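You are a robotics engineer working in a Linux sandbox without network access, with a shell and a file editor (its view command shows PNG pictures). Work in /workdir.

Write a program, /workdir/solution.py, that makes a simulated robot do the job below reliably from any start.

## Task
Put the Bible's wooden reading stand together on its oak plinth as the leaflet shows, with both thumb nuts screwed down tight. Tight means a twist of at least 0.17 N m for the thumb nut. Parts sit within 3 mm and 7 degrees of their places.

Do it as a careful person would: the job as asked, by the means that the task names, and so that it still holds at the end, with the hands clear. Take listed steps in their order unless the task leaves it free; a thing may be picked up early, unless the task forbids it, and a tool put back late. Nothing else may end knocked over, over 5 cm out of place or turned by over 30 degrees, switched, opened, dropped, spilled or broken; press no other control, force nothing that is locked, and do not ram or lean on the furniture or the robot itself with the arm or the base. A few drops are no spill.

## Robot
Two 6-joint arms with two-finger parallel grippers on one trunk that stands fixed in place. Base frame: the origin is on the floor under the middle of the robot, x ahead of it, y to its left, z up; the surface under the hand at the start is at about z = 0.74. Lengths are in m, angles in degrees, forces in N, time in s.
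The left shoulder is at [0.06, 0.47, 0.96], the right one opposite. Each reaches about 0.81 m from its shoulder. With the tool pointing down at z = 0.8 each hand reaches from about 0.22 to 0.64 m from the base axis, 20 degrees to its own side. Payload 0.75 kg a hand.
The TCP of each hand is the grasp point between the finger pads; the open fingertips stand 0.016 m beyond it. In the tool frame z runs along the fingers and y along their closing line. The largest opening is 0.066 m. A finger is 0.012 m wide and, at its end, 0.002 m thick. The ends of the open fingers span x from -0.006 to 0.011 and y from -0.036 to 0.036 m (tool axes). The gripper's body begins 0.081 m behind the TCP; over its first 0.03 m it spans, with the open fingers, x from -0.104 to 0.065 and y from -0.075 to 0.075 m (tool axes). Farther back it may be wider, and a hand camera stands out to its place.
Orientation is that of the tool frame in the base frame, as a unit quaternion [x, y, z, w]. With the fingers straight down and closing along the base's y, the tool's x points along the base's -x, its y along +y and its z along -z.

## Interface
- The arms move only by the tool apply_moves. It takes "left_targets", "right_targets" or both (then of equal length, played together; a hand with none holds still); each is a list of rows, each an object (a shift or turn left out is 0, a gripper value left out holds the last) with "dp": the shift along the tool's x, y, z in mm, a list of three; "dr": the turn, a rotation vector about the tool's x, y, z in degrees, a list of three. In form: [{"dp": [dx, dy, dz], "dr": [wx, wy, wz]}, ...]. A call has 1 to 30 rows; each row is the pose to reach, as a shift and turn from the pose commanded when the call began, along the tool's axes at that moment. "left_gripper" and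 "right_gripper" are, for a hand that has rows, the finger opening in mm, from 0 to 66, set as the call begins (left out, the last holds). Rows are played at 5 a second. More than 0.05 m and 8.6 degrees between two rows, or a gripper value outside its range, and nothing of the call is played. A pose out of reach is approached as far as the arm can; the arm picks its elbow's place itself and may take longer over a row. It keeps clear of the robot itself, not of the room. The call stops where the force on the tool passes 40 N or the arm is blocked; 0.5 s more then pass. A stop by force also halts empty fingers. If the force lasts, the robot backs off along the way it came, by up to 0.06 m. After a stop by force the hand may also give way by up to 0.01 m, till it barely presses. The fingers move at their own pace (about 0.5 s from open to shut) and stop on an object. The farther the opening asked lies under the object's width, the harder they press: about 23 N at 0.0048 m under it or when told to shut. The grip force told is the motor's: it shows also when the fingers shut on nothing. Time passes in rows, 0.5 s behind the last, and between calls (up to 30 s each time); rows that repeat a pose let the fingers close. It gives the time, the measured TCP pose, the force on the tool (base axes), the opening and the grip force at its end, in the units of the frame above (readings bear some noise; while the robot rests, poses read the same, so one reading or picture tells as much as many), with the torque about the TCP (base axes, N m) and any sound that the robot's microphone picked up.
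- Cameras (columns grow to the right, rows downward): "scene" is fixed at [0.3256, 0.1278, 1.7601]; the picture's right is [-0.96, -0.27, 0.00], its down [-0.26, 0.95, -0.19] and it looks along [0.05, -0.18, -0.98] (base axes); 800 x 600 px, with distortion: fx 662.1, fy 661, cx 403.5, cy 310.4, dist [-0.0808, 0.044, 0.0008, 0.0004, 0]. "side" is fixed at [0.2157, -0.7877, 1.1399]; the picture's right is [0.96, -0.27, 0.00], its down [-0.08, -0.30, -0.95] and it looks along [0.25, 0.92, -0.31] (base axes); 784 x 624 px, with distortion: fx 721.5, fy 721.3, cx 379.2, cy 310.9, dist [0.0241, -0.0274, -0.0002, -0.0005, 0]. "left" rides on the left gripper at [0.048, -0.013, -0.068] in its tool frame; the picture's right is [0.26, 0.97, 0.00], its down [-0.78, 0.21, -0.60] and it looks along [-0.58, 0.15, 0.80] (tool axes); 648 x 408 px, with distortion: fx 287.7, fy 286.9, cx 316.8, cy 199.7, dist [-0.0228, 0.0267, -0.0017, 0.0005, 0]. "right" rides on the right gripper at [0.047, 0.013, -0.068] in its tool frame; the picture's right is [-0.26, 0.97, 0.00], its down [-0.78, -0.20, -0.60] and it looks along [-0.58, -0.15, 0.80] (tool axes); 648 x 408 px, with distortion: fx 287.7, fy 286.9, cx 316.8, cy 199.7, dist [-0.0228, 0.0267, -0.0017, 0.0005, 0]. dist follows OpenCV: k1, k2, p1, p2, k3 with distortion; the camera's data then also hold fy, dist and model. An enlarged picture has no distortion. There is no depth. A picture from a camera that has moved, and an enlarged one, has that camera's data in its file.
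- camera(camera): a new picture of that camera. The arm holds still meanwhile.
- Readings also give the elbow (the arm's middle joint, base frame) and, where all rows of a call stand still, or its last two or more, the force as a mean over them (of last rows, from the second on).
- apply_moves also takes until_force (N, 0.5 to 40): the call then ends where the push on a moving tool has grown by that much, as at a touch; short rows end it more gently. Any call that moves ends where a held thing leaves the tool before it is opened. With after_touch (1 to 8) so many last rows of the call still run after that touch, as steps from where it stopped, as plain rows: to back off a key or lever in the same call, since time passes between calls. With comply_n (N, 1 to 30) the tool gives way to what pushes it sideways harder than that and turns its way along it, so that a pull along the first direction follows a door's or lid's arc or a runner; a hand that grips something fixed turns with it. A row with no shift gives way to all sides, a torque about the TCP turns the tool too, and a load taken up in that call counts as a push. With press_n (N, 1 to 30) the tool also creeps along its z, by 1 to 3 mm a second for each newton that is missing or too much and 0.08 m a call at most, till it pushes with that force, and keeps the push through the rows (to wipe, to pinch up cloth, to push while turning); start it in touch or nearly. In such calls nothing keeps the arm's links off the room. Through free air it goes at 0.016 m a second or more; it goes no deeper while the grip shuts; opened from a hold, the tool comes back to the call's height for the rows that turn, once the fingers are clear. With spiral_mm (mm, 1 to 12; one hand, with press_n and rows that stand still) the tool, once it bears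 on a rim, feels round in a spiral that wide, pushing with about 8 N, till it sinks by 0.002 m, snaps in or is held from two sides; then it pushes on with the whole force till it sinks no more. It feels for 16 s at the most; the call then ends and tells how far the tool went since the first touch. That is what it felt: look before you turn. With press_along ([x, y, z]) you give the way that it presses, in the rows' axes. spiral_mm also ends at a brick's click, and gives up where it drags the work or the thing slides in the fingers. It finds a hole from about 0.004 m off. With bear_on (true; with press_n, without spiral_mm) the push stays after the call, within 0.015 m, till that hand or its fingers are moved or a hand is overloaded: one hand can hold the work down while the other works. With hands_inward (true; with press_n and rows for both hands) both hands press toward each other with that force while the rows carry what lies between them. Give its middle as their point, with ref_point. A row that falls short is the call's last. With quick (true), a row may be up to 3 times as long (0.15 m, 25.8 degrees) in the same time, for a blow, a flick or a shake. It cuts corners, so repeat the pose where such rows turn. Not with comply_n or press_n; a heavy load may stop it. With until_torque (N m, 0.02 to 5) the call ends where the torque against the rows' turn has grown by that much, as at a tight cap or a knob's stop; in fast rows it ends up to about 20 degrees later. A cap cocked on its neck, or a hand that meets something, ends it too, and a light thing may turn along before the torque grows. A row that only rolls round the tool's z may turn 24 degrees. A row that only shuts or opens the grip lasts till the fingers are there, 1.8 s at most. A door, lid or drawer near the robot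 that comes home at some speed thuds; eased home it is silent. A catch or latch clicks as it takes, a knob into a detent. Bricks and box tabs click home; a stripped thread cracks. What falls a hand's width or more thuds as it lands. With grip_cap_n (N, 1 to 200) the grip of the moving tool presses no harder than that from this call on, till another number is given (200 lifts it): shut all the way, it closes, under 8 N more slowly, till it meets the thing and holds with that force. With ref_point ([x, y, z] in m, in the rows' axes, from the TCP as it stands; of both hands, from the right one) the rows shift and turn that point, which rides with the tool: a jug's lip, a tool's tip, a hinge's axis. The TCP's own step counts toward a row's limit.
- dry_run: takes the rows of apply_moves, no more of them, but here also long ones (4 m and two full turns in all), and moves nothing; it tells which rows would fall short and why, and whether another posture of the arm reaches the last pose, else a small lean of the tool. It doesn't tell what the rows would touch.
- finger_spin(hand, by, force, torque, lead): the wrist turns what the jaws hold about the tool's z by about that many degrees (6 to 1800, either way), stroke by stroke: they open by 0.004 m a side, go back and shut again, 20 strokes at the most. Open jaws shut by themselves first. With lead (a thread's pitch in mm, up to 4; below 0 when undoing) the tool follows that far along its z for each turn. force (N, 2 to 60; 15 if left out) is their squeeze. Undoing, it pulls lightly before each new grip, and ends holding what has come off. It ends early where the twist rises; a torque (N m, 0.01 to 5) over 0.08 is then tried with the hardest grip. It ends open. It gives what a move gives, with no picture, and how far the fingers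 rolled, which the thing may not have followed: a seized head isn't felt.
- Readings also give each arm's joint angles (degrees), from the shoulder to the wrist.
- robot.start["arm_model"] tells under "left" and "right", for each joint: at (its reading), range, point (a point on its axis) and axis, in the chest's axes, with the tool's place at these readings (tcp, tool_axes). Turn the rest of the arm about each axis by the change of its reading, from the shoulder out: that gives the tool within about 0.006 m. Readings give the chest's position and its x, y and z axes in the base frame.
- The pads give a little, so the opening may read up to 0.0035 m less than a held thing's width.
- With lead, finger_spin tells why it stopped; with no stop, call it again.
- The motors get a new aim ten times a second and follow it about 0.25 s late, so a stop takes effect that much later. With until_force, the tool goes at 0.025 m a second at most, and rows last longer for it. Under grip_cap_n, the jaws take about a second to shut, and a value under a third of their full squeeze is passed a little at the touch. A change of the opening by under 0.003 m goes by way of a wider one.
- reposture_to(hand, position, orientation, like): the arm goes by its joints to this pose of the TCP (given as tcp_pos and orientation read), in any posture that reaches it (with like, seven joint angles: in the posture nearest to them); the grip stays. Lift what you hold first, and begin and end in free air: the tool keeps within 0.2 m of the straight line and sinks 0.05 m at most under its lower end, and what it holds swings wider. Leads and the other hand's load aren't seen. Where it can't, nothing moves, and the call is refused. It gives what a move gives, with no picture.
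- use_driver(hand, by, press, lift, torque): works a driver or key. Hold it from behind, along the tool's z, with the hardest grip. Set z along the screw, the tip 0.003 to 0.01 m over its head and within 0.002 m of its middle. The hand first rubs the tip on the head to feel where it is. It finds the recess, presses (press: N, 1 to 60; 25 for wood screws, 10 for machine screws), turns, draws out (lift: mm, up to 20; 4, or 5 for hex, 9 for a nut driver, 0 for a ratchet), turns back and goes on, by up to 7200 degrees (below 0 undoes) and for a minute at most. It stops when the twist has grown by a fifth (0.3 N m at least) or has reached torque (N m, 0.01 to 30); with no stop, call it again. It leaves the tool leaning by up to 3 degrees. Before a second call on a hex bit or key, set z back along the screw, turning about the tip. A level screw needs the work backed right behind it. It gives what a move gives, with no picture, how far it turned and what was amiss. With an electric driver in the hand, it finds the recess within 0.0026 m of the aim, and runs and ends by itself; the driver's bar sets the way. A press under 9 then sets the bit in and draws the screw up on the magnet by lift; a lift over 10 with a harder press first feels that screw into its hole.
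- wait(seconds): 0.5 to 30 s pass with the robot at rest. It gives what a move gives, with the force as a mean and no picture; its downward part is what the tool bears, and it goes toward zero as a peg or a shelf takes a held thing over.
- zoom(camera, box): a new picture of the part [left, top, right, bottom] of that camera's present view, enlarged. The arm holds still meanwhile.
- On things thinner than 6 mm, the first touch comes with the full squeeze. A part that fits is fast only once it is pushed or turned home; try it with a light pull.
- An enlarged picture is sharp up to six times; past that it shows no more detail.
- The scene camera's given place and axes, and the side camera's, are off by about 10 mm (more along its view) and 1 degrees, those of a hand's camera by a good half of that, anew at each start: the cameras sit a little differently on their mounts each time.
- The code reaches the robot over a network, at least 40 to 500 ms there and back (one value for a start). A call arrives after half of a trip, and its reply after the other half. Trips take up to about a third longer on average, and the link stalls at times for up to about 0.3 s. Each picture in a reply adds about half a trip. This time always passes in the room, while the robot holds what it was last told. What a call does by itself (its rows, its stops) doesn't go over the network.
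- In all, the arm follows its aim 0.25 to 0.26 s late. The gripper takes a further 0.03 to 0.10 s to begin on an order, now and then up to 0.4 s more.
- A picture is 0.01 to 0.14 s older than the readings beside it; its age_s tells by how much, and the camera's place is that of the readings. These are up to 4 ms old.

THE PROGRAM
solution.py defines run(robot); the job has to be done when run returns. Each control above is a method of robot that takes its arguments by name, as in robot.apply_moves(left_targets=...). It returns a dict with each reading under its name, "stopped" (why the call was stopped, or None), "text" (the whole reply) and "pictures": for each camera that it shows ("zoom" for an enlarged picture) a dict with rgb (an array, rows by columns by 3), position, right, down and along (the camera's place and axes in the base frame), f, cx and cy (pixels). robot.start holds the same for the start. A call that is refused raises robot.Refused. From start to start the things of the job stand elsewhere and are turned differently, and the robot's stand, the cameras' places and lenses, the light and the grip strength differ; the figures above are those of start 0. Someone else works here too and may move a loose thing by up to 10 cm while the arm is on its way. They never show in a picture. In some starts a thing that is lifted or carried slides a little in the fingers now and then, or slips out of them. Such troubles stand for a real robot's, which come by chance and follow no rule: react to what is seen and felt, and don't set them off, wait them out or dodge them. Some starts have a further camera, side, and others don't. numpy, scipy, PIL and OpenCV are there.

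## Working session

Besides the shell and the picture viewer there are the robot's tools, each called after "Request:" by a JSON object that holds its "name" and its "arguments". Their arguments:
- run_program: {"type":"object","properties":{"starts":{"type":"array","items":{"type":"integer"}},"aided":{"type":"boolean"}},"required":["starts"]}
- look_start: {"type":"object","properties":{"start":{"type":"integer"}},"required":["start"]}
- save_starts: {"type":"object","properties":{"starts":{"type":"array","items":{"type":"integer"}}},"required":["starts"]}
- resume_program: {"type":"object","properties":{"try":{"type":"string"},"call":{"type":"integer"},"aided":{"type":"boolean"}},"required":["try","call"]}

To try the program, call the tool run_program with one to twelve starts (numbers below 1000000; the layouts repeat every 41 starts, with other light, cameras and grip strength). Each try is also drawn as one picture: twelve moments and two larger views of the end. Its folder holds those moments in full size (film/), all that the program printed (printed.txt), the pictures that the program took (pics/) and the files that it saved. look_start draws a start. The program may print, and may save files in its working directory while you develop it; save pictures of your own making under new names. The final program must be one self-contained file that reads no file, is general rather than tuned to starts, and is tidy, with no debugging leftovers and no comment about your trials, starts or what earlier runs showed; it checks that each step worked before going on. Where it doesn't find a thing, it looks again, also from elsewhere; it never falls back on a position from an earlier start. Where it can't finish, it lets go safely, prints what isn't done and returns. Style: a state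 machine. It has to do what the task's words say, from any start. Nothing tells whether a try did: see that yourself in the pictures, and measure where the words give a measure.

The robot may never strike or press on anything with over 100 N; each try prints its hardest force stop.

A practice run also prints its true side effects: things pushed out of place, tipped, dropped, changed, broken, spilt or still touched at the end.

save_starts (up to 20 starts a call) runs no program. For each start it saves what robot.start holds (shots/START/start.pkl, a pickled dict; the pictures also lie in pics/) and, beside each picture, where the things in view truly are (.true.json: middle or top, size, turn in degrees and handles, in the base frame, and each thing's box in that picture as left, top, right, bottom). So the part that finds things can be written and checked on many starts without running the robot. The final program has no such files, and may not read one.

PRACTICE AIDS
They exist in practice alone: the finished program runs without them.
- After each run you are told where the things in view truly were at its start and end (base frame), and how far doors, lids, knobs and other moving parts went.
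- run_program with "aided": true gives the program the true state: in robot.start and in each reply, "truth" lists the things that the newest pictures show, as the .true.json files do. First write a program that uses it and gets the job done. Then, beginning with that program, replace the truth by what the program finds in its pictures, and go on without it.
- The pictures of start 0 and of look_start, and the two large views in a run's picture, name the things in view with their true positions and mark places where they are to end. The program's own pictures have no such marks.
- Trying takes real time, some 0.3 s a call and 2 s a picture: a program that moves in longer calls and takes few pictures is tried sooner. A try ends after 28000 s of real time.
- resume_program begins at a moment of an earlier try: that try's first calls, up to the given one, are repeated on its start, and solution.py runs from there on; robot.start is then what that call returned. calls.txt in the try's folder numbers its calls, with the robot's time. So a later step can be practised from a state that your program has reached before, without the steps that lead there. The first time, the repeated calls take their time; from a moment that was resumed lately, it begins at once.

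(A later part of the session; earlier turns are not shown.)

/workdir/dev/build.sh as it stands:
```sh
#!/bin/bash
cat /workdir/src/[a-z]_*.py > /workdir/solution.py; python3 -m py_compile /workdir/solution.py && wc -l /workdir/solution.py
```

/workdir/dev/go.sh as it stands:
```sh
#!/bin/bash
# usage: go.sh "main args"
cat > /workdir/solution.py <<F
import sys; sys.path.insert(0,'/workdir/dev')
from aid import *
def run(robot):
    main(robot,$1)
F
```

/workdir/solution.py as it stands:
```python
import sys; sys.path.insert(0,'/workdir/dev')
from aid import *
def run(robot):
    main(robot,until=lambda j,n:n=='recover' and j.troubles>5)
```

```bash
cd /workdir; cat src/j_job.py
```

```text
# ------------------------------------------------------- the state machine

TRIES, PATIENCE = 7, 60  # the troubles that a step may have, and the states that a try may take
# Where the hands look from (side, x, y): always at the start, and also when something is missing.
LOOKOUTS = [(1, 0.36, 0.2), (1, 0.36, 0.52), (-1, 0.36, -0.15), (-1, 0.3, -0.42)]
MORE_LOOKOUTS = [(-1, 0.23, -0.12), (1, 0.23, 0.15), (1, 0.47, 0.2), (-1, 0.47, -0.2), (-1, 0.23, -0.35)]
ON_STUD = ((0.5, 0.5, 3), (1, 1, 0))
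LET_GO = ((1.3, 1.3, 1.3), (1.5, 1.5, 1.5))
SEATED = ((0.6, 0.6, 0.6), (0.6, 0.6, 0.4))


class Job:
    """Each state is a method that does one thing and gives the next state."""

    def __init__(self, robot):
        self.world = World(robot)
        self.hands = Hands(self.world)
        self.seated, self.last_places = {}, {}
        self.step = self.part = self.goal = self.plan = self.spot = self.way = None
        self.keep_free = np.zeros(MAP_SIZE, bool)
        self.troubles = self.states = self.unblockings = self.slides = self.inspections = 0
        self.reason = None

    def run(self, state):
        while state:
            try:
                self.states += 1
                if self.states > PATIENCE:
                    raise Trouble("the work gets no further")
                state = state()
            except (Trouble, self.world.robot.Refused) as trouble:
                print("Trouble:", trouble)
                self.troubles, self.states, self.reason = self.troubles + 1, 0, trouble
                state = [*[self.recover] * TRIES, self.give_up, self.withdraw, self.report][self.troubles]

    @property
    def plinth(self):
        if self.world.missing(plinth_kind):
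            raise Trouble("the plinth is not to be found")
        return self.world.all(plinth_kind)[0]

    def wake(self):
        for arm in self.world.arms:
            arm.follow([arm.joints_for(raised(arm.pose, max(0, 1.03 - arm.pose[2, 3]))), arm.joints_for(arm.rest)])
        return self.survey

    def survey(self):
        world = self.world
        Finder(world, world.scene_view()).take_stock()
        anchors = world.all(plinth_kind) + world.all(block_kind)
        if anchors:
            world.calibrate_scene(anchors)
            Finder(world, world.scene).take_stock()
        views = [(world.scene, world.hiding())] + [self.look_out(*place) for place in LOOKOUTS]
        views += [self.look_out(*place) for place in MORE_LOOKOUTS if any(map(world.missing, NEEDED))]
        for view, hiding in views:
            world.clutter.carve(view, world.things, hiding)
        return self.make_way

    def look_out(self, side, x, y):
        """Looks for what is missing with a hand's camera."""
        arm = self.world.left if side > 0 else self.world.right
        view, hiding = self.look_from(arm, frame(DOWN, (x, y, 1.0)))
        Finder(self.world, view, arm).take_stock()
        return view, hiding

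    def look_round(self, point):
        """Looks at a point from each side within reach."""
        tools = [flat_pose(*point[:2], 0.99, yaw * DEG) @ frame(DOWN, (-0.14, 0, 0))
                 for yaw in (-90, -45, 0, 45, 90, 180)]
        return [self.look_from(arm, tool) for arm in self.world.arms for tool in tools if strain(arm, tool) < 1]

    def look_from(self, arm, tool):
        """Gives the view of a hand's camera from a pose, and what hid things in it."""
        world = self.world
        self.hands.retire(world.other(arm))
        self.hands.travel(arm, tool)
        if arm.mount_support <= WELL_SHOWN:
            world.calibrate(arm)
        for radius in (70, 24):
            world.look(arm, radius=radius)
        return world.view, world.hiding(arm)

    def make_way(self):
        """Plans the plinth's way into reach, and has the loose parts that lie on it moved aside."""
        world = self.world
        if stretch(world.right, self.plinth.pose) < 0.555 + 0.01 * (self.slides // 3):
            self.keep_free = footprint(self.plinth.points(), 0.03)
            return self.choose
        self.way = self.way or way_of_plinth(world)
        if not self.way:
            raise Trouble("there is no free way for the plinth")
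        self.keep_free, self.goal = self.way[2], None
        in_way = [thing for thing in world.things if thing.kind not in HOLDERS and (
            thing.held or (thing.carrier is None and self.keep_free[cells(thing.points())].any()))]
        self.part = max(in_way, default=None, key=lambda thing: (
            thing.held, len(first_holds(world, thing)) > 0, thing.pose[0, 3]))
        return self.route if self.part else self.slide

    def slide(self):
        self.hands.retire(self.world.left)
        way, self.way = self.way, None
        self.hands.slide(self.plinth, *way[:2])
        self.slides += 1
        self.progress()
        return self.make_way

    def choose(self):
        """Takes the leaflet's next step and the part for it."""
        self.step = next((k for k in range(len(STEPS)) if k not in self.seated), None)
        if self.step is None:
            return self.inspect
        kind, seat = STEPS[self.step]
        parts = [thing for thing in self.world.all(kind) if thing not in self.seated.values()]
        there = next((thing for thing in parts if not thing.held and min(
            misfit(thing, self.plinth.pose @ place) for each, place in plinth_kind.seats
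            if each is kind and apart(place, seat)[0] < 0.01) < 1.3), None)
        held = next((thing for thing in self.world.things if thing.held), None)
        if held and (there or held.kind is not kind or self.troubles == 3):
            self.part, self.goal = held, None
        elif not parts:
            self.world.decoys.clear()
            raise Trouble(f"the {kind.name} is not to be found")
        elif there:
            self.part = there
            there.attach(self.plinth, ON_STUD if kind is nut_kind else SEATED)
            return self.screw if kind is nut_kind else self.check
        else:
            self.goal = raised(seat, NUT_TRAVEL) if kind is nut_kind else seat
            self.part = held or min(parts, key=self.effort)
        return self.route

    def effort(self, part):
        """What ranks the parts for a step: one that lies on the plinth comes first."""
        beside = not footprint(self.plinth.points(), CELL)[cells(part.points())].any()
        distance = apart(part.pose, self.plinth.pose @ self.goal)[0]
        return beside, least_cost(first_holds(self.world, part)) + 10 * distance

    def route(self):
        """Decides what is next for the part: into a hand, into the other, onto the table or into its seat."""
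        world, part = self.world, self.part
        starts = first_holds(world, part)
        if not starts:
            return self.unblock
        plan = spot = None
        if self.goal is not None:
            upright = part.kind is ledge_kind or (part.kind is nut_kind and part.pose[2, 2] > 0.3)
            plan = Router(world, part, self.plinth.pose @ self.goal).plan(starts, 0 if upright else 2)
        if not plan and part.held and self.plan and self.plan.hold.grasp is part.carrier.grasp:
            plan, spot = self.plan, self.spot
        if not plan:
            plan, spot = resting_place(world, part, starts, self.keep_free)
        if not plan and not part.held:
            return self.unblock
        if not plan:
            raise Trouble(f"there is no way on for the {part.kind.name}")
        self.plan, self.spot = plan, spot
        if not part.held:
            return self.approach
        return self.hand_over if self.plan.taker else self.insert if self.spot is None else self.lay_down

    def unblock(self):
        """Has a loose part that bars the way to this one laid aside, or sizes up what else stands round it."""
        world, part = self.world, self.part
        around = footprint(part.points(), 0.04)
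        loose = [thing for thing in world.things if thing.kind in (ledge_kind, nut_kind, rail_kind)
                 and thing not in (part, *self.seated.values()) and around[cells(thing.points())].any()]
        loose.sort(key=lambda thing: least_cost(first_holds(world, part, [thing])))
        freed = next((thing for thing in loose if first_holds(world, thing)
                      and least_cost(first_holds(world, part, [thing])) < least_cost(first_holds(world, part))), None)
        self.unblockings += 1
        if freed and self.unblockings <= 3:
            self.part, self.goal, self.keep_free = freed, None, self.keep_free | around
        elif not part.sized_up:
            part.sized_up = True
            for view, hiding in self.look_round(part.pose[:3, 3]):
                world.clutter.carve(view, world.things, hiding)
        else:
            raise Trouble(f"no hand can get at the {part.kind.name}")
        return self.route

    def approach(self):
        world, part, arm = self.world, self.part, self.plan.hold.arm
        planned = part.pose
        self.hands.retire(world.other(arm))
        self.hands.approach(part, self.plan.hold)
        distance, angle = apart(planned, part.pose)
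        return self.pick if distance < 8 * MM and angle < 8 * DEG else self.route

    def pick(self):
        self.hands.pick(self.part, self.plan.hold)
        return self.route

    def hand_over(self):
        self.hands.hand_over(self.part, self.plan.pose, self.plan.taker)
        return self.route

    def lay_down(self):
        self.hands.lay_down(self.part, self.spot @ self.plan.pose)
        return self.make_way

    def insert(self):
        part, arm = self.part, self.part.carrier
        self.hands.insert(part, self.plinth, self.goal @ self.plan.pose)
        part.attach(self.plinth, ON_STUD if part.kind is nut_kind else LET_GO)
        part.local = self.goal @ self.plan.pose
        if part.kind is nut_kind:
            self.hands.ease(arm)
            arm.grip(0.036)
            arm.grasp = None
            return self.screw
        self.hands.let_go(arm)
        self.hands.see(arm, part, above=True)
        return self.check

    def screw(self):
        world, nut = self.world, self.part
        tool = frame(DOWN, nut.pose[:3, 3] + nut_kind.grasps[0].pose[:3, 3])
        arm = min(world.arms, key=lambda arm: length(arm.shoulder - tool[:3, 3]))
        if length(arm.pose[:3, 3] - tool[:3, 3]) > 0.01 or arm.pose[2, 2] > -np.cos(5 * DEG):
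            self.hands.retire(world.other(arm))
            self.hands.travel(arm, raised(tool, 0.03), 0.04)
            self.hands.see(arm, nut)
            self.hands.move(arm, frame(DOWN, nut.pose[:3, 3] + nut_kind.grasps[0].pose[:3, 3]), 0.3)
        twist = self.hands.screw(arm, nut, STEPS[self.step][1])
        self.hands.see(arm, nut)
        if twist < TIGHT:
            raise Trouble(f"the thumb nut takes a twist of only {twist:.2f} N m")
        print(f"The thumb nut is tight at {twist:.2f} N m.")
        return self.check

    def check(self):
        part, seat = self.part, STEPS[self.step][1]
        if misfit(part, self.plinth.pose @ seat) > 1.3:
            raise Trouble(f"the {part.kind.name} does not sit in its place")
        part.freedom, self.seated[self.step] = SEATED, part
        self.progress()
        return self.choose

    def progress(self):
        self.troubles = self.states = self.unblockings = 0

    def inspect(self):
        """Takes the hands away and looks at the whole stand from above."""
        self.hands.clear_away()
        self.world.scene_view()
        self.world.look(None, self.plinth)
        gone = next(filter(self.is_gone, self.seated.values()), None)
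        if gone and self.inspections < 3:
            self.inspections += 1
            raise Trouble(f"the {gone.kind.name} has left its place")
        self.seated = {k: part for k, part in self.seated.items() if not self.is_gone(part)}
        return self.report

    def is_gone(self, part):
        """Whether the last look has shown that a part is not where it was."""
        if part not in self.seated.values():
            return part.seen > 12 and not part.shown
        screwed = part.kind in (ledge_kind, nut_kind) and 1 in self.seated
        return not screwed and part.seen > 12 and (part.support < 0.33 or part.colour < 0.25)

    def recover(self):
        """Lets go of all but a part that is still in the hand, and gets the hands clear."""
        world, self.plan = self.world, None
        askew = self.part and self.part.shown
        fallen = next((thing for thing in world.things if thing.held and thing.carrier.opening < 3 * MM), None)
        if fallen:
            self.lose(fallen)
            world.ground = world.clutter.floor
        for arm in sorted(world.arms, key=lambda arm: world.load(arm) is not None):
            if arm.grasp and not world.load(arm):
                self.hands.let_go(arm)
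            self.hands.retire(arm)
            if world.load(arm):
                world.find_in_hand(arm, world.hand_view(arm))
        part = self.part
        if part and not (part.held or part in self.seated.values() or (part.carrier and askew)):
            self.lose(part)
            world.decoys += [part] * (part.kind is nut_kind and not part.proof)
        empty = not any(thing.held for thing in world.things)
        return self.trace if empty and (fallen or self.troubles > 1) else self.search

    def lose(self, part):
        self.last_places[part.kind] = np.r_[part.points().mean(0)[:2], TABLE + 0.04]
        self.world.forget(part)

    def trace(self):
        """Looks from all sides for parts that have fallen or been knocked, round where they were last."""
        world = self.world
        for kind, place in self.last_places.items():
            if kind in (side_kind, rail_kind, peg_kind) and world.missing(kind):
                views = self.look_round(place)
                self.hands.clear_away()
                views += [(view, world.hiding()) for view in [world.close_view(place, 0.17)] if view]
                pose = Tracer(world, kind, place, views).find() if views else None
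                if pose is not None:
                    world.add(kind, pose).freedom = footing(kind, pose)
        return self.search

    def search(self):
        """Checks each thing's place from above, and finds those that are gone, if need be by the hands' cameras."""
        world = self.world
        finder = Finder(world, world.scene_view())
        for thing in [thing for thing in world.things if thing.carrier is None]:
            if not world.look(None, thing) and thing.seen > 12 and thing.kind in HOLDERS and finder.follow(thing):
                self.way = None
                world.look(None, thing)
            for each in [thing] + world.riders(thing):
                if self.is_gone(each) and each.kind not in HOLDERS:
                    self.lose(each)
        finder.take_stock()
        for side, x, y in LOOKOUTS + MORE_LOOKOUTS:
            if any(map(world.missing, NEEDED)) and not world.load(world.left if side > 0 else world.right):
                self.look_out(side, x, y)
        self.seated = {k: part for k, part in self.seated.items() if part in world.things}
        return self.make_way

    def give_up(self):
        """Lays down what is still held, and takes the hands away."""
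        self.recover()
        for arm in self.world.arms:
            part = self.world.load(arm)
            if part:
                plan, spot = resting_place(self.world, part, first_holds(self.world, part), np.zeros(MAP_SIZE, bool))
                if plan:
                    self.hands.lay_down(part, spot @ plan.pose)
        return self.withdraw

    def withdraw(self):
        self.hands.clear_away()
        return self.report

    def report(self):
        undone = [STEPS[k][0].name for k in range(len(STEPS)) if k not in self.seated]
        print(f"Not done: {', '.join(undone)} ({self.reason})." if undone else "The reading stand is together.")


def run(robot):
    job = Job(robot)
    job.run(job.wake)
```

```bash
cd /workdir/dev; ./build.sh && cp ../solution.py clean_ctx14_a.py; cat aid.py; cat sum.sh lg.sh
```

```text
2577 /workdir/solution.py
from lib import *
import time,gzip,io,traceback
KINDS=[plinth_kind,ledge_kind,nut_kind,side_kind,rail_kind,peg_kind,block_kind,cradle_kind]
SHAPES=[k.shape for k in KINDS]+[PALM,LINK]
TN={plinth_kind:'oak plinth'}
AB={plinth_kind:'PL',ledge_kind:'le',nut_kind:'nu',side_kind:'si',rail_kind:'ra',peg_kind:'pe',block_kind:'BL',cradle_kind:'CR'}
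SHOTS=[]; LOG=[None]; PICS=[True]
def log(*a):
    if LOG[0] is None: LOG[0]=open('log.txt','a')
    print(*a,file=LOG[0],flush=True)
class Counted:
    def __init__(s,robot,n=0): s.r=robot; s.n=n; s.start=robot.start; s.Refused=robot.Refused; s.truth=robot.start.get('truth'); s.t=robot.start.get('time_s',0)
    def __getattr__(s,k):
        f=getattr(s.r,k)
        def g(**a):
            s.n+=1
            try: r=f(**a)
            except s.Refused as e: log('   #%d REFUSED'%s.n,k,e); raise
            if r.get('truth'): s.truth=r['truth']
            if k in('camera','zoom'): SHOTS.append(r['pictures'])
            s.t=r.get('time_s',s.t)
            if k not in('camera','zoom'):
                h=[x for x in('left','right') if x+'_targets' in a or a.get('hand')==x]
                extra=[l for l in r['text'].split('\n') if not l.startswith(('left_','right_','chest','time_s','truth')) and l.strip() and 'allow a turn' not in l and 'stops so far' not in l]
                o=' '.join('%s %s F%s o%.1f'%(x[0],(np.array(r[x+'_tcp_pos'])/MM).round(1),np.round(r[x+'_wrist_force']).astype(int),r[x+'_opening']/MM)+(' tz%.2f'%r[x+'_wrist_torque'][2]) for x in h)
                log('   #%d %.0fs'%(s.n,s.t),'n%d'%len(a.get(h[0]+'_targets',[])) if h else '',o,*['%s=%s'%(q,np.round(v,2)) for q,v in a.items() if not q.endswith('targets') and q!='hand'],' | '.join(extra).replace('; the commanded pose is now the measured one','')[:260])
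            return r
        return g
def mid(kind):
    p=np.vstack([s[-1] for s in kind.shape.solids]); return (p.min(0)+p.max(0))/2
def true_of(w,t):
    c=carry(t.pose,mid(t.kind)); T=[x for x in (w.robot.truth or []) if x['name']==TN.get(t.kind,t.kind.name)]
    if T:
        x=min(T,key=lambda x:length(c-x['centre'])); return x,(c-x['centre'])/MM
    return None,None
def tell(w,t):
    o='%s%d:%.2f/%.1f'%(AB[t.kind],t.seen,t.support,t.colour); x,d=true_of(w,t)
    if x: o+='(%.0f %.0f %.0f)'%tuple(d)
    return o
_look=World.look
def look(w,arm,target=None,*a,**k):
    SHOTS.clear(); before=dumps(w,(w,arm,target,a,k),True) if PICS[0] else None
    t0=time.time(); r=_look(w,arm,target,*a,**k); n=w.robot.n
    if PICS[0]: pickle.dump((before,[{c:dict(p,rgb=cv2.imencode('.png',p['rgb'],[16,1])[1]) for c,p in x.items()} for x in SHOTS],w.robot.truth),open('K%04d.pk'%n,'wb'))
    if PICS[0]:
        for i,s in enumerate(w.sights): cv2.imwrite('L%04d%s.jpg'%(n,'' if i==0 else 'z'),overlay(*s,S=1.5 if i==0 else 1.2),[1,80])
    log('  L%d'%n,arm.name[0] if arm else 'S','ok' if r else 'NO','%.1fs'%(time.time()-t0),' '.join(tell(w,t) for t in w.things if t.seen>5 or t is target),*['HOLD '+desc(inverse(t.local)) for t in w.things if t.carrier is arm and arm])
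    return r
World.look=look
_match=World.match
def match(w,arm,views,*a):
    global fit
    _fit=fit.__globals__['fit']
    def spy(sights,*b): w.sights=sights; return _fit(sights,*b)
    fit.__globals__['fit']=spy
    try: return _match(w,arm,views,*a)
    finally: _fit.__globals__['fit']=_fit
World.match=match
def dumps(w,what,slim=False):
    class P(pickle.Pickler):
        def persistent_id(s,o):
            if o is w.robot: return 'robot'
            if isinstance(o,Shape): return 's%d'%SHAPES.index(o) if o in SHAPES else None
            if isinstance(o,Kind): return 'k%d'%KINDS.index(o)
            if isinstance(o,np.ndarray) and o.ndim>=2 and o.shape[:2] in((600,800),(408,648)): return 'none'
            if isinstance(o,dict) and 'pictures' in o and o['pictures']: return 'empty'
            if slim and isinstance(o,Clutter): return 'none'
    sights=w.__dict__.pop('sights',None); f=io.BytesIO(); P(f).dump(what); w.sights=sights
    return gzip.compress(f.getvalue(),1)
def loads(robot,data):
    class U(pickle.Unpickler):
        def persistent_load(s,k): return robot if k=='robot' else None if k in('none','empty') else (SHAPES if k[0]=='s' else KINDS)[int(k[1:])]
        def find_class(s,m,n): return KeyError if n=='Refused' else super().find_class(m,n)
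    return U(io.BytesIO(gzip.decompress(data))).load()
def save(job,name,state): open(name+'.ck','wb').write(dumps(job.world,(job,job.world.robot.n,state)))
def relook(run,n,go=True):
    before,shots,tr=pickle.load(open(sorted(glob.glob('/workdir/runs/%s*/K%04d.pk'%(run,n)))[0],'rb'))
    class R:
        Refused=KeyError; truth=tr
        def camera(s,**k): return {'pictures':{c:dict(p,rgb=cv2.imdecode(p['rgb'],1)) for c,p in shots.pop(0).items()}}
        zoom=camera
    r=R(); r.n=n; w,arm,target,a,k=loads(r,before); PICS[0]=False; LOG[0]=sys.stdout
    if arm and not hasattr(arm,'told_mount'): arm.told_mount=inverse(arm.read)@camera_pose(shots[0][arm.name])
    if go: w.look(arm,target,*a,**k)
    return w,arm,target
def restore(robot,f):
    robot=Counted(robot)
    job,robot.n,state=loads(robot,open(glob.glob('/workdir/runs/%s*/c%04d*.ck'%(f[0],f[1]))[0],'rb').read())
    st=robot.start; robot.start=dict(st,pictures=pickle.load(open('/workdir/shots/0/start.pkl','rb'))['pictures']); fresh=Job(robot); robot.start=st
    for a in fresh.world.arms: a.told_mount=nominal_mount(a.side)
    for a,b in((job,fresh),(job.world,fresh.world),(job.hands,fresh.hands),*zip(job.world.arms,fresh.world.arms)):
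        for k,v in b.__dict__.items(): a.__dict__.setdefault(k,v)
    for arm in job.world.arms:
        if arm.reply is None: arm.reply=robot.start
        if arm.name+'_tcp_pos' in robot.start and length(arm.read[:3,3]-robot.start[arm.name+'_tcp_pos'])>.006: print('ARM DIFFERS'); arm.take(robot.start); arm.forget_command()
    return job,state
def hd(h):
    return '%s[%s t%d c%.1f]'%(h.arm.name[0],' '.join('%d'%x for x in carry(h.grasp.pose,(.0035,0,.008))/MM),np.degrees(np.arccos(-h.grasp.pose[2,2])),h.cost)
class Halt(BaseException): pass
def instrument(job,until,most):
    count=[0]; T0=time.time()
    def wrap_state(name):
        f=getattr(Job,name)
        def g(self):
            w=self.world; n=w.robot.n
            if name not in('route','choose','check','report') and not glob.glob('c%04d*'%n): save(self,'c%04d_%s'%(n,name),name)
            o='== #%d %.0fs/%.0fs %s %s'%(n,w.robot.t,time.time()-T0,name,AB[self.part.kind] if self.part else '')
            if name=='approach': o+=' '+hd(self.plan.hold)
            if name=='hand_over': o+=' '+hd(self.plan.taker)+' at '+desc(self.plan.pose)
            log(o); count[0]+=1
            if until(self,name) or count[0]>most: print('HALT',o); raise Halt
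            try: return f(self)
            except (Trouble,w.robot.Refused) as e: log('!! #%d TROUBLE'%w.robot.n,e); print('#%d %s:'%(w.robot.n,name),end=' '); raise
        g.__name__=name; setattr(Job,name,g)
    for name in STATES:
        if hasattr(Job,name): wrap_state(name)
STATES='unblock withdraw approach wake survey make_way slide choose route pick hand_over lay_down insert screw check inspect recover give_up report reseat search trace'.split()
def main(robot,resume=None,skip=(),until=lambda job,name:False,most=400,state=None,pics=True):
    PICS[0]=pics
    if resume: job,st=restore(robot,resume)
    else: job,st=Job(Counted(robot)),'wake'
    for k in skip: job.seated[k]=Thing(STEPS[k][0],np.eye(4))
    instrument(job,until,most)
    try: job.run(getattr(job,state or st))
    except Halt: pass
    return job
def err(arm,T): d=difference(arm.pose,T); return '%s %s F%s o%.1f'%((d[:3]/MM).round(1),(d[3:]/DEG).round(1),arm.reply[arm.name+'_wrist_force'],arm.opening/MM)
_sink=Hands.sink
def sink(self,thing,goal,*b):
    a=(thing.pose-goal)[:3,3]/MM; r=_sink(self,thing,goal,*b); log('  SINK #%d'%self.world.robot.n,AB[thing.kind],r,a.round(1),((thing.pose-goal)[:3,3]/MM).round(1)); return r
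Hands.sink=sink
#!/bin/bash
# sum.sh RUN : one line per run with troubles and failed sinks
for d in /workdir/runs/$1*; do echo "--- $(basename $d): $(grep -c . $d/calls.txt) calls, $(grep '^==' $d/log.txt | tail -1)"
grep -h "TROUBLE\|REFUSED\|limit at 40\|thud\|crack" $d/log.txt | cut -c1-170 | head -${2:-12}
grep SINK $d/log.txt | awk '{printf "%s%s ", $3, ($4=="True"?"+":"-" $2)}'; echo " spirals $(grep -c spiral $d/log.txt)"; done
#!/bin/bash
# lg.sh RUN from to [kinds to keep] : condensed log
python3 - "$@" <<'P'
import sys,re,glob
a,b=int(sys.argv[2]),int(sys.argv[3]); keep=sys.argv[4].split(',') if len(sys.argv)>4 else None
for l in open(sorted(glob.glob('/workdir/runs/%s*/log.txt'%sys.argv[1]),key=lambda f:len(f))[0]):
    m=re.search(r'[#L](\d+)',l)
    if not m or not a<=int(m.group(1))<=b or re.search(r'== .* (route|choose|count)',l): continue
    if keep: l=re.sub(r' (PL|le|nu|si|ra|pe|BL|CR)\d+:[\d./]+(\([-\d ]+\))?',lambda m:m.group(0) if m.group(1) in keep else '',l)
    l=re.sub(r'press_n=\S+ spiral_mm=\S+ press_along=\[.*?\]','SPIRAL',l); l=re.sub(r'the \w+ tool went since the first touch:','went',l); l=re.sub(r'(left|right)_gripper','g',l)
    print(re.sub(r' +',' ',l.strip())[:200])
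P
```

```bash
cd /workdir/dev; df -h /workdir | tail -1; ./go.sh "until=lambda j,n:n=='recover' and j.troubles>5"; cat ../solution.py
```

```text
/dev/vda        252G   21G   61G  25% /
import sys; sys.path.insert(0,'/workdir/dev')
from aid import *
def run(robot):
    main(robot,until=lambda j,n:n=='recover' and j.troubles>5)
```

Request:
{"name": "run_program", "arguments": {"starts": [76,77,78,79,80,82,83,84], "aided": true}}

```text
start 76: the program ran to its end; ended at 1176 s after 775 calls; force stops 0; side effects: none; picture: runs/044_start76/film.png
truly, at the start (base frame, m): oak plinth middle [0.565, -0.06, 0.762], turned -90.0 degrees; notched side middle [0.591, 0.19, 0.816], turned -90.0 degrees; page peg middle [0.562, 0.255, 0.775], turned -90.0 degrees; notched side middle [0.591, 0.13, 0.816], turned -90.0 degrees; page peg middle [0.618, 0.255, 0.775], turned -90.0 degrees; round rail middle [0.337, 0.269, 0.748], turned 72.0 degrees; round rail middle [0.455, -0.092, 0.748], turned -90.0 degrees; round rail middle [0.365, -0.094, 0.748], turned 82.0 degrees; ledge bar middle [0.425, -0.06, 0.747], turned -88.0 degrees; thumb nut middle [0.367, 0.095, 0.747], turned 98.0 degrees; thumb nut middle [0.301, 0.12, 0.747], turned 172.0 degrees; rail cradle middle [0.42, 0.195, 0.75], turned -90.0 degrees; bronze altar middle [0.353, 0.409, 0.758], turned -97.0 degrees; wash basin middle [0.427, 0.409, 0.757], turned -90.0 degrees; pillar middle [0.504, 0.409, 0.786], turned -90.0 degrees; basin rest middle [0.427, 0.409, 0.747], turned -90.0 degrees
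truly, at the end (base frame, m): oak plinth middle [0.395, -0.22, 0.762], turned -92.0 degrees; notched side middle [0.412, -0.306, 0.817], turned -92.0 degrees; page peg middle [0.339, -0.176, 0.79], turned 160.0 degrees; notched side middle [0.42, -0.136, 0.817], turned -92.0 degrees; page peg middle [0.335, -0.26, 0.79], turned 108.0 degrees; round rail middle [0.454, -0.223, 0.863], turned -92.0 degrees; round rail middle [0.387, -0.22, 0.795], turned 88.0 degrees; round rail middle [0.421, -0.221, 0.829], turned 88.0 degrees; ledge bar middle [0.337, -0.218, 0.766], turned -92.0 degrees; thumb nut middle [0.341, -0.116, 0.78], turned 12.0 degrees; thumb nut middle [0.332, -0.32, 0.78], turned -157.0 degrees; lampstand middle [0.39, 0.54, 0.767], turned -84.0 degrees; bread table middle [0.39, 0.61, 0.758], turned -94.0 degrees; basin foot middle [0.39, 0.475, 0.754], turned -90.0 degrees; bronze altar middle [0.353, 0.409, 0.758], turned -97.0 degrees; wash basin middle [0.427, 0.409, 0.757], turned -90.0 degrees
The thumb nut is tight at 0.29 N m.
The thumb nut is tight at 0.30 N m.
#707 pick: Trouble: the page peg has left the left hand
The reading stand is together.

start 77: the program ran to its end; ended at 1412 s after 846 calls; force stops 0; side effects: none; picture: runs/044_start77/film.png
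truly, at the start (base frame, m): oak plinth middle [0.534, -0.027, 0.762], turned -85.0 degrees; notched side middle [0.564, 0.249, 0.816], turned -83.0 degrees; page peg middle [0.528, 0.31, 0.775], turned -83.0 degrees; notched side middle [0.572, 0.19, 0.816], turned -83.0 degrees; page peg middle [0.583, 0.317, 0.775], turned -83.0 degrees; round rail middle [0.346, 0.261, 0.76], turned -91.0 degrees; round rail middle [0.394, 0.261, 0.76], turned -91.0 degrees; round rail middle [0.442, 0.261, 0.76], turned -91.0 degrees; ledge bar middle [0.359, -0.09, 0.747], turned -105.0 degrees; thumb nut middle [0.315, 0.082, 0.747], turned 168.0 degrees; thumb nut middle [0.246, 0.01, 0.747], turned 168.0 degrees; rail cradle middle [0.394, 0.261, 0.75], turned -91.0 degrees; pillar middle [0.454, 0.459, 0.786], turned -90.0 degrees; parts block middle [0.563, 0.254, 0.749], turned -83.0 degrees; wash basin middle [0.377, 0.459, 0.757], turned -90.0 degrees; bronze altar middle [0.303, 0.459, 0.758], turned -97.0 degrees
truly, at the end (base frame, m): oak plinth middle [0.397, -0.181, 0.762], turned -88.0 degrees; notched side middle [0.421, -0.265, 0.817], turned -88.0 degrees; page peg middle [0.339, -0.141, 0.79], turned 168.0 degrees; notched side middle [0.415, -0.095, 0.817], turned -88.0 degrees; page peg middle [0.342, -0.225, 0.79], turned 152.0 degrees; round rail middle [0.456, -0.179, 0.863], turned 92.0 degrees; round rail middle [0.389, -0.181, 0.795], turned 92.0 degrees; round rail middle [0.423, -0.179, 0.829], turned 92.0 degrees; ledge bar middle [0.34, -0.183, 0.766], turned 92.0 degrees; thumb nut middle [0.336, -0.081, 0.78], turned 84.0 degrees; thumb nut middle [0.342, -0.285, 0.78], turned -158.0 degrees; lampstand middle [0.34, 0.59, 0.767],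 turned -84.0 degrees; bread table middle [0.34, 0.66, 0.758], turned -94.0 degrees; basin foot middle [0.34, 0.525, 0.754], turned -90.0 degrees; wash basin middle [0.377, 0.459, 0.757], turned -90.0 degrees; bronze altar middle [0.303, 0.459, 0.758], turned -97.0 degrees
The thumb nut is tight at 0.30 N m.
The thumb nut is tight at 0.35 N m.
#547 insert: Trouble: the right camera does not show the round rail where it should be
#760 insert: Trouble: the page peg has slid in the fingers
#767 route: Trouble: there is no way on for the page peg
#773 route: Trouble: there is no way on for the page peg
#779 route: Trouble: there is no way on for the page peg
#785 route: Trouble: there is no way on for the page peg
The reading stand is together.

start 78: the program ran to its end; ended at 1066 s after 648 calls; force stops 0; side effects: none; picture: runs/044_start78/film.png
truly, at the start (base frame, m): oak plinth middle [0.504, -0.172, 0.762], turned -92.0 degrees; notched side middle [0.578, 0.078, 0.816], turned -90.0 degrees; page peg middle [0.549, 0.143, 0.775], turned -90.0 degrees; notched side middle [0.578, 0.018, 0.816], turned -90.0 degrees; page peg middle [0.605, 0.143, 0.775], turned -90.0 degrees; round rail middle [0.281, 0.107, 0.748], turned -88.0 degrees; round rail middle [0.381, 0.176, 0.76], turned -108.0 degrees; round rail middle [0.427, 0.162, 0.76], turned -108.0 degrees; ledge bar middle [0.355, -0.163, 0.747], turned -103.0 degrees; thumb nut middle [0.272, -0.116, 0.747], turned -44.0 degrees; thumb nut middle [0.242, 0.143, 0.747], turned 105.0 degrees; rail cradle middle [0.381, 0.176, 0.75], turned -108.0 degrees; pillar middle [0.454, 0.359, 0.786], turned -90.0 degrees; wash basin middle [0.377, 0.359, 0.757], turned -90.0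 degrees; bronze altar middle [0.303, 0.359, 0.758], turned -97.0 degrees; pillar middle [0.498, 0.359, 0.786], turned -90.0 degrees
truly, at the end (base frame, m): oak plinth middle [0.415, -0.255, 0.762], turned -95.0 degrees; notched side middle [0.444, -0.172, 0.817], turned -95.0 degrees; page peg middle [0.362, -0.208, 0.79], turned -99.0 degrees; notched side middle [0.428, -0.341, 0.817], turned -95.0 degrees; page peg middle [0.354, -0.291, 0.79], turned 105.0 degrees; round rail middle [0.474, -0.261, 0.863], turned -95.0 degrees; round rail middle [0.441, -0.257, 0.829], turned 85.0 degrees; round rail middle [0.408, -0.253, 0.795], turned 85.0 degrees; ledge bar middle [0.358, -0.249, 0.766], turned -95.0 degrees; thumb nut middle [0.367, -0.148, 0.78], turned -138.0 degrees; thumb nut middle [0.349, -0.351, 0.78], turned 163.0 degrees; bread table middle [0.34, 0.56, 0.758], turned -94.0 degrees; lampstand middle [0.34, 0.49, 0.767], turned -84.0 degrees; basin foot middle [0.34, 0.425, 0.754], turned -90.0 degrees; tabernacle base middle [0.495, 0.587, 0.749], turned -90.0 degrees; wash basin middle [0.377, 0.359, 0.757], turned -90.0 degrees
The thumb nut is tight at 0.32 N m.
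The thumb nut is tight at 0.42 N m.
The reading stand is together.

start 79: the program ran to its end; ended at 1435 s after 844 calls; force stops 0; side effects: none; picture: runs/044_start79/film.png
truly, at the start (base frame, m): oak plinth middle [0.568, -0.132, 0.762], turned 87.0 degrees; notched side middle [0.612, 0.126, 0.816], turned -84.0 degrees; page peg middle [0.576, 0.187, 0.775], turned -84.0 degrees; notched side middle [0.618, 0.066, 0.816], turned -84.0 degrees; page peg middle [0.632, 0.193, 0.775], turned -84.0 degrees; round rail middle [0.363, 0.193, 0.76], turned -79.0 degrees; round rail middle [0.41, 0.202, 0.76], turned -79.0 degrees; round rail middle [0.458, 0.211, 0.76], turned -79.0 degrees; ledge bar middle [0.437, -0.126, 0.747], turned -89.0 degrees; thumb nut middle [0.326, -0.11, 0.747], turned 54.0 degrees; thumb nut middle [0.367, -0.026, 0.747], turned -80.0 degrees; bread table middle [0.39, 0.61, 0.758], turned -94.0 degrees; lampstand middle [0.39, 0.54, 0.767], turned -84.0 degrees; tabernacle base middle [0.545, 0.637, 0.749], turned -90.0 degrees; basin foot middle [0.39, 0.475, 0.754], turned -90.0 degrees; bronze altar middle [0.353, 0.409, 0.758], turned -97.0 degrees
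truly, at the end (base frame, m): oak plinth middle [0.427, -0.26, 0.762], turned 85.0 degrees; notched side middle [0.399, -0.343, 0.817], turned 84.0 degrees; page peg middle [0.481, -0.308, 0.79], turned -80.0 degrees; notched side middle [0.415, -0.173, 0.817], turned 84.0 degrees; page peg middle [0.488, -0.224, 0.79], turned -82.0 degrees; round rail middle [0.436, -0.261, 0.795], turned -95.0 degrees; round rail middle [0.402, -0.258, 0.829], turned 85.0 degrees; round rail middle [0.369, -0.254, 0.863], turned 85.0 degrees; ledge bar middle [0.484, -0.266, 0.766], turned -95.0 degrees; thumb nut middle [0.476, -0.367, 0.78], turned -160.0 degrees; thumb nut middle [0.495, -0.164, 0.78], turned 94.0 degrees; lampstand middle [0.39, 0.54, 0.767], turned -84.0 degrees; bread table middle [0.39, 0.61, 0.758], turned -94.0 degrees; basin foot middle [0.39, 0.475, 0.754], turned -90.0 degrees; bronze altar middle [0.353, 0.409, 0.758], turned -97.0 degrees; wash basin middle [0.427, 0.409, 0.757], turned -90.0 degrees
#61 approach: Trouble: no thumb nut is where one seemed to be
The thumb nut is tight at 0.34 N m.
The thumb nut is tight at 0.29 N m.
#410 insert: Trouble: the notched side has slid in the fingers
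#433 insert: Trouble: the notched side has slid in the fingers
#527 insert: Trouble: the notched side has slid in the fingers
The reading stand is together.

start 80: the program ran to its end; ended at 1207 s after 754 calls; force stops 0; side effects: none; picture: runs/044_start80/film.png
truly, at the start (base frame, m): oak plinth middle [0.6, -0.027, 0.762], turned -95.0 degrees; notched side middle [0.629, 0.216, 0.816], turned -92.0 degrees; page peg middle [0.602, 0.282, 0.775], turned -92.0 degrees; notched side middle [0.627, 0.156, 0.816], turned -92.0 degrees; page peg middle [0.658, 0.28, 0.775], turned -92.0 degrees; round rail middle [0.387, 0.28, 0.76], turned -103.0 degrees; round rail middle [0.434, 0.269, 0.76], turned -103.0 degrees; round rail middle [0.481, 0.258, 0.76], turned -103.0 degrees; ledge bar middle [0.417, -0.044, 0.747], turned -66.0 degrees; thumb nut middle [0.406, 0.125, 0.747], turned -159.0 degrees; thumb nut middle [0.317, 0.015, 0.747], turned -173.0 degrees; rail cradle middle [0.434, 0.269, 0.75], turned -103.0 degrees; bronze altar middle [0.353, 0.459, 0.758], turned -97.0 degrees; wash basin middle [0.427, 0.459, 0.757], turned -90.0 degrees; basin rest middle [0.427, 0.459, 0.747], turned -90.0 degrees; pillar middle [0.504, 0.459, 0.786], turned -90.0 degrees
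truly, at the end (base frame, m): oak plinth middle [0.41, -0.218, 0.762], turned -97.0 degrees; notched side middle [0.42, -0.306, 0.817], turned -97.0 degrees; page peg middle [0.358, -0.171, 0.79], turned 172.0 degrees; notched side middle [0.441, -0.137, 0.817], turned -97.0 degrees; page peg middle [0.348, -0.253, 0.79], turned 39.0 degrees; round rail middle [0.469, -0.227, 0.863], turned -97.0 degrees; round rail middle [0.435, -0.222, 0.829], turned 83.0 degrees; round rail middle [0.402, -0.217, 0.795], turned -97.0 degrees; ledge bar middle [0.352, -0.212, 0.766], turned 83.0 degrees; thumb nut middle [0.34, -0.313, 0.78], turned -136.0 degrees; thumb nut middle [0.365, -0.11, 0.78], turned 101.0 degrees; lampstand middle [0.39, 0.59, 0.767], turned -84.0 degrees; bread table middle [0.39, 0.66, 0.758], turned -94.0 degrees; basin foot middle [0.39, 0.525, 0.754], turned -90.0 degrees; bronze altar middle [0.353, 0.459, 0.758], turned -97.0 degrees; wash basin middle [0.427, 0.459, 0.757], turned -90.0 degrees
The thumb nut is tight at 0.31 N m.
The thumb nut is tight at 0.34 N m.
#688 insert: Trouble: the page peg has slid in the fingers
The reading stand is together.

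start 82: the program ran to its end; ended at 1008 s after 622 calls; force stops 0; side effects: none; picture: runs/044_start82/film.png
truly, at the start (base frame, m): oak plinth middle [0.511, -0.112, 0.762], turned -85.0 degrees; notched side middle [0.531, 0.18, 0.816], turned -82.0 degrees; page peg middle [0.493, 0.241, 0.775], turned -82.0 degrees; notched side middle [0.539, 0.121, 0.816], turned -82.0 degrees; page peg middle [0.549, 0.249, 0.775], turned -82.0 degrees; round rail middle [0.294, 0.161, 0.76], turned -101.0 degrees; round rail middle [0.341, 0.152, 0.76], turned -101.0 degrees; round rail middle [0.388, 0.143, 0.76], turned -101.0 degrees; ledge bar middle [0.362, -0.109, 0.747], turned -92.0 degrees; thumb nut middle [0.283, -0.003, 0.747], turned 45.0 degrees; thumb nut middle [0.276, -0.185, 0.747], turned 6.0 degrees; bread table middle [0.34, 0.56, 0.758], turned -94.0 degrees; lampstand middle [0.34, 0.49, 0.767], turned -84.0 degrees; tabernacle base middle [0.495, 0.587, 0.749], turned -90.0 degrees; rail cradle middle [0.341, 0.152, 0.75], turned -101.0 degrees; basin foot middle [0.34, 0.425, 0.754], turned -90.0 degrees
truly, at the end (base frame, m): oak plinth middle [0.413, -0.231, 0.762], turned -86.0 degrees; notched side middle [0.44, -0.314, 0.817], turned -86.0 degrees; page peg middle [0.353, -0.194, 0.79], turned 164.0 degrees; notched side middle [0.428, -0.144, 0.817], turned -86.0 degrees; page peg middle [0.359, -0.277, 0.79], turned 124.0 degrees; round rail middle [0.472, -0.227, 0.863], turned -86.0 degrees; round rail middle [0.438, -0.229, 0.829], turned 94.0 degrees; round rail middle [0.405, -0.231, 0.795], turned 94.0 degrees; ledge bar middle [0.356, -0.235, 0.766], turned -86.0 degrees; thumb nut middle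 [0.363, -0.337, 0.78], turned 84.0 degrees; thumb nut middle [0.348, -0.133, 0.78], turned -69.0 degrees; bread table middle [0.34, 0.56, 0.758], turned -94.0 degrees; lampstand middle [0.34, 0.49, 0.767], turned -84.0 degrees; basin foot middle [0.34, 0.425, 0.754], turned -90.0 degrees; tabernacle base middle [0.495, 0.587, 0.749], turned -90.0 degrees; bronze altar middle [0.303, 0.359, 0.758], turned -97.0 degrees
The thumb nut is tight at 0.33 N m.
The thumb nut is tight at 0.43 N m.
The reading stand is together.

start 83: the program ran to its end; ended at 1734 s after 1163 calls; force stops 0; side effects: st nut0 is still touched; picture: runs/044_start83/film.png
truly, at the start (base frame, m): oak plinth middle [0.576, -0.176, 0.762], turned -97.0 degrees; notched side middle [0.565, 0.13, 0.816], turned -90.0 degrees; page peg middle [0.536, 0.195, 0.775], turned -90.0 degrees; notched side middle [0.565, 0.07, 0.816], turned -90.0 degrees; page peg middle [0.592, 0.195, 0.775], turned -90.0 degrees; round rail middle [0.363, 0.112, 0.76], turned -84.0 degrees; round rail middle [0.411, 0.118, 0.76], turned -84.0 degrees; round rail middle [0.458, 0.123, 0.76], turned -84.0 degrees; ledge bar middle [0.408, -0.178, 0.747], turned -86.0 degrees; thumb nut middle [0.301, 0.089, 0.747], turned -1.0 degrees; thumb nut middle [0.324, -0.094, 0.747], turned 148.0 degrees; rail cradle middle [0.411, 0.118, 0.75], turned -84.0 degrees; bronze altar middle [0.353, 0.309, 0.758], turned -97.0 degrees; wash basin middle [0.427, 0.309, 0.757], turned -90.0 degrees; basin rest middle [0.427, 0.309, 0.747], turned -90.0 degrees; pillar middle [0.504, 0.309, 0.786], turned -90.0 degrees
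truly, at the end (base frame, m): oak plinth middle [0.431, -0.28, 0.762], turned -98.0 degrees; notched side middle [0.565, 0.13, 0.816], turned -90.0 degrees; page peg middle [0.536, 0.195, 0.775], turned -90.0 degrees; notched side middle [0.565, 0.07, 0.816], turned -90.0 degrees; page peg middle [0.592, 0.195, 0.775], turned -90.0 degrees; round rail middle [0.363, 0.112, 0.76], turned -84.0 degrees; round rail middle [0.411, 0.118, 0.76], turned -84.0 degrees; round rail middle [0.458, 0.123, 0.76], turned -84.0 degrees; ledge bar middle [0.374, -0.271, 0.766], turned 82.0 degrees; thumb nut middle [0.339, -0.096, 0.765], turned 165.0 degrees; thumb nut middle [0.388, -0.17, 0.78], turned 51.0 degrees; rail cradle middle [0.411, 0.118, 0.75], turned -84.0 degrees; bread table middle [0.39, 0.51, 0.758], turned -94.0 degrees; lampstand middle [0.39, 0.44, 0.767], turned -84.0 degrees; parts block middle [0.564, 0.135, 0.749], turned -90.0 degrees; basin foot middle [0.39, 0.375, 0.754], turned -90.0 degrees
The thumb nut is tight at 0.36 N m.
#244 insert: Trouble: the thumb nut has left the right hand
Trouble: the work gets no further
Trouble: the work gets no further
Trouble: the work gets no further
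#968 lay_down: Trouble: the thumb nut has left the right hand
Trouble: the work gets no further
HALT == #1163 1734s/1542s recover nu

start 84: the program ran to its end; ended at 1145 s after 713 calls; force stops 0; side effects: none; picture: runs/044_start84/film.png
truly, at the start (base frame, m): oak plinth middle [0.556, -0.054, 0.762], turned -95.0 degrees; notched side middle [0.599, 0.2, 0.816], turned -91.0 degrees; page peg middle [0.571, 0.265, 0.775], turned -91.0 degrees; notched side middle [0.598, 0.14, 0.816], turned -91.0 degrees; page peg middle [0.627, 0.264, 0.775], turned -91.0 degrees; round rail middle [0.388, 0.183, 0.76], turned -98.0 degrees; round rail middle [0.306, 0.083, 0.748], turned 88.0 degrees; round rail middle [0.507, 0.333, 0.748], turned -174.0 degrees; ledge bar middle [0.415, -0.122, 0.747], turned -92.0 degrees; thumb nut middle [0.357, -0.189, 0.747], turned 66.0 degrees; thumb nut middle [0.329, -0.07, 0.747], turned -114.0 degrees; rail cradle middle [0.436, 0.177, 0.75], turned -98.0 degrees; bronze altar middle [0.353, 0.409, 0.758], turned -97.0 degrees; wash basin middle [0.427, 0.409, 0.757], turned -90.0 degrees; basin rest middle [0.427, 0.409, 0.747], turned -90.0 degrees; pillar middle [0.504, 0.409, 0.786], turned -90.0 degrees
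truly, at the end (base frame, m): oak plinth middle [0.416, -0.249, 0.762], turned -97.0 degrees; notched side middle [0.427, -0.335, 0.817], turned -97.0 degrees; page peg middle [0.364, -0.201, 0.79], turned 159.0 degrees; notched side middle [0.447, -0.166, 0.817], turned -97.0 degrees; page peg middle [0.354, -0.284, 0.79], turned 143.0 degrees; round rail middle [0.442, -0.251, 0.829], turned -96.0 degrees; round rail middle [0.408, -0.247, 0.795], turned 83.0 degrees; round rail middle [0.475, -0.256, 0.863], turned 84.0 degrees; ledge bar middle [0.358, -0.243, 0.766], turned -97.0 degrees; thumb nut middle [0.346, -0.343, 0.78], turned 95.0 degrees; thumb nut middle [0.37, -0.14, 0.78], turned 135.0 degrees; lampstand middle [0.39, 0.54, 0.767], turned -84.0 degrees; bread table middle [0.39, 0.61, 0.758], turned -94.0 degrees; basin foot middle [0.39, 0.475, 0.754], turned -90.0 degrees; bronze altar middle [0.353, 0.409, 0.758], turned -97.0 degrees; wash basin middle [0.427, 0.409, 0.757], turned -90.0 degrees
The thumb nut is tight at 0.23 N m.
The thumb nut is tight at 0.27 N m.
#474 approach: Trouble: the right camera does not show the round rail where it should be
The reading stand is together.
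```

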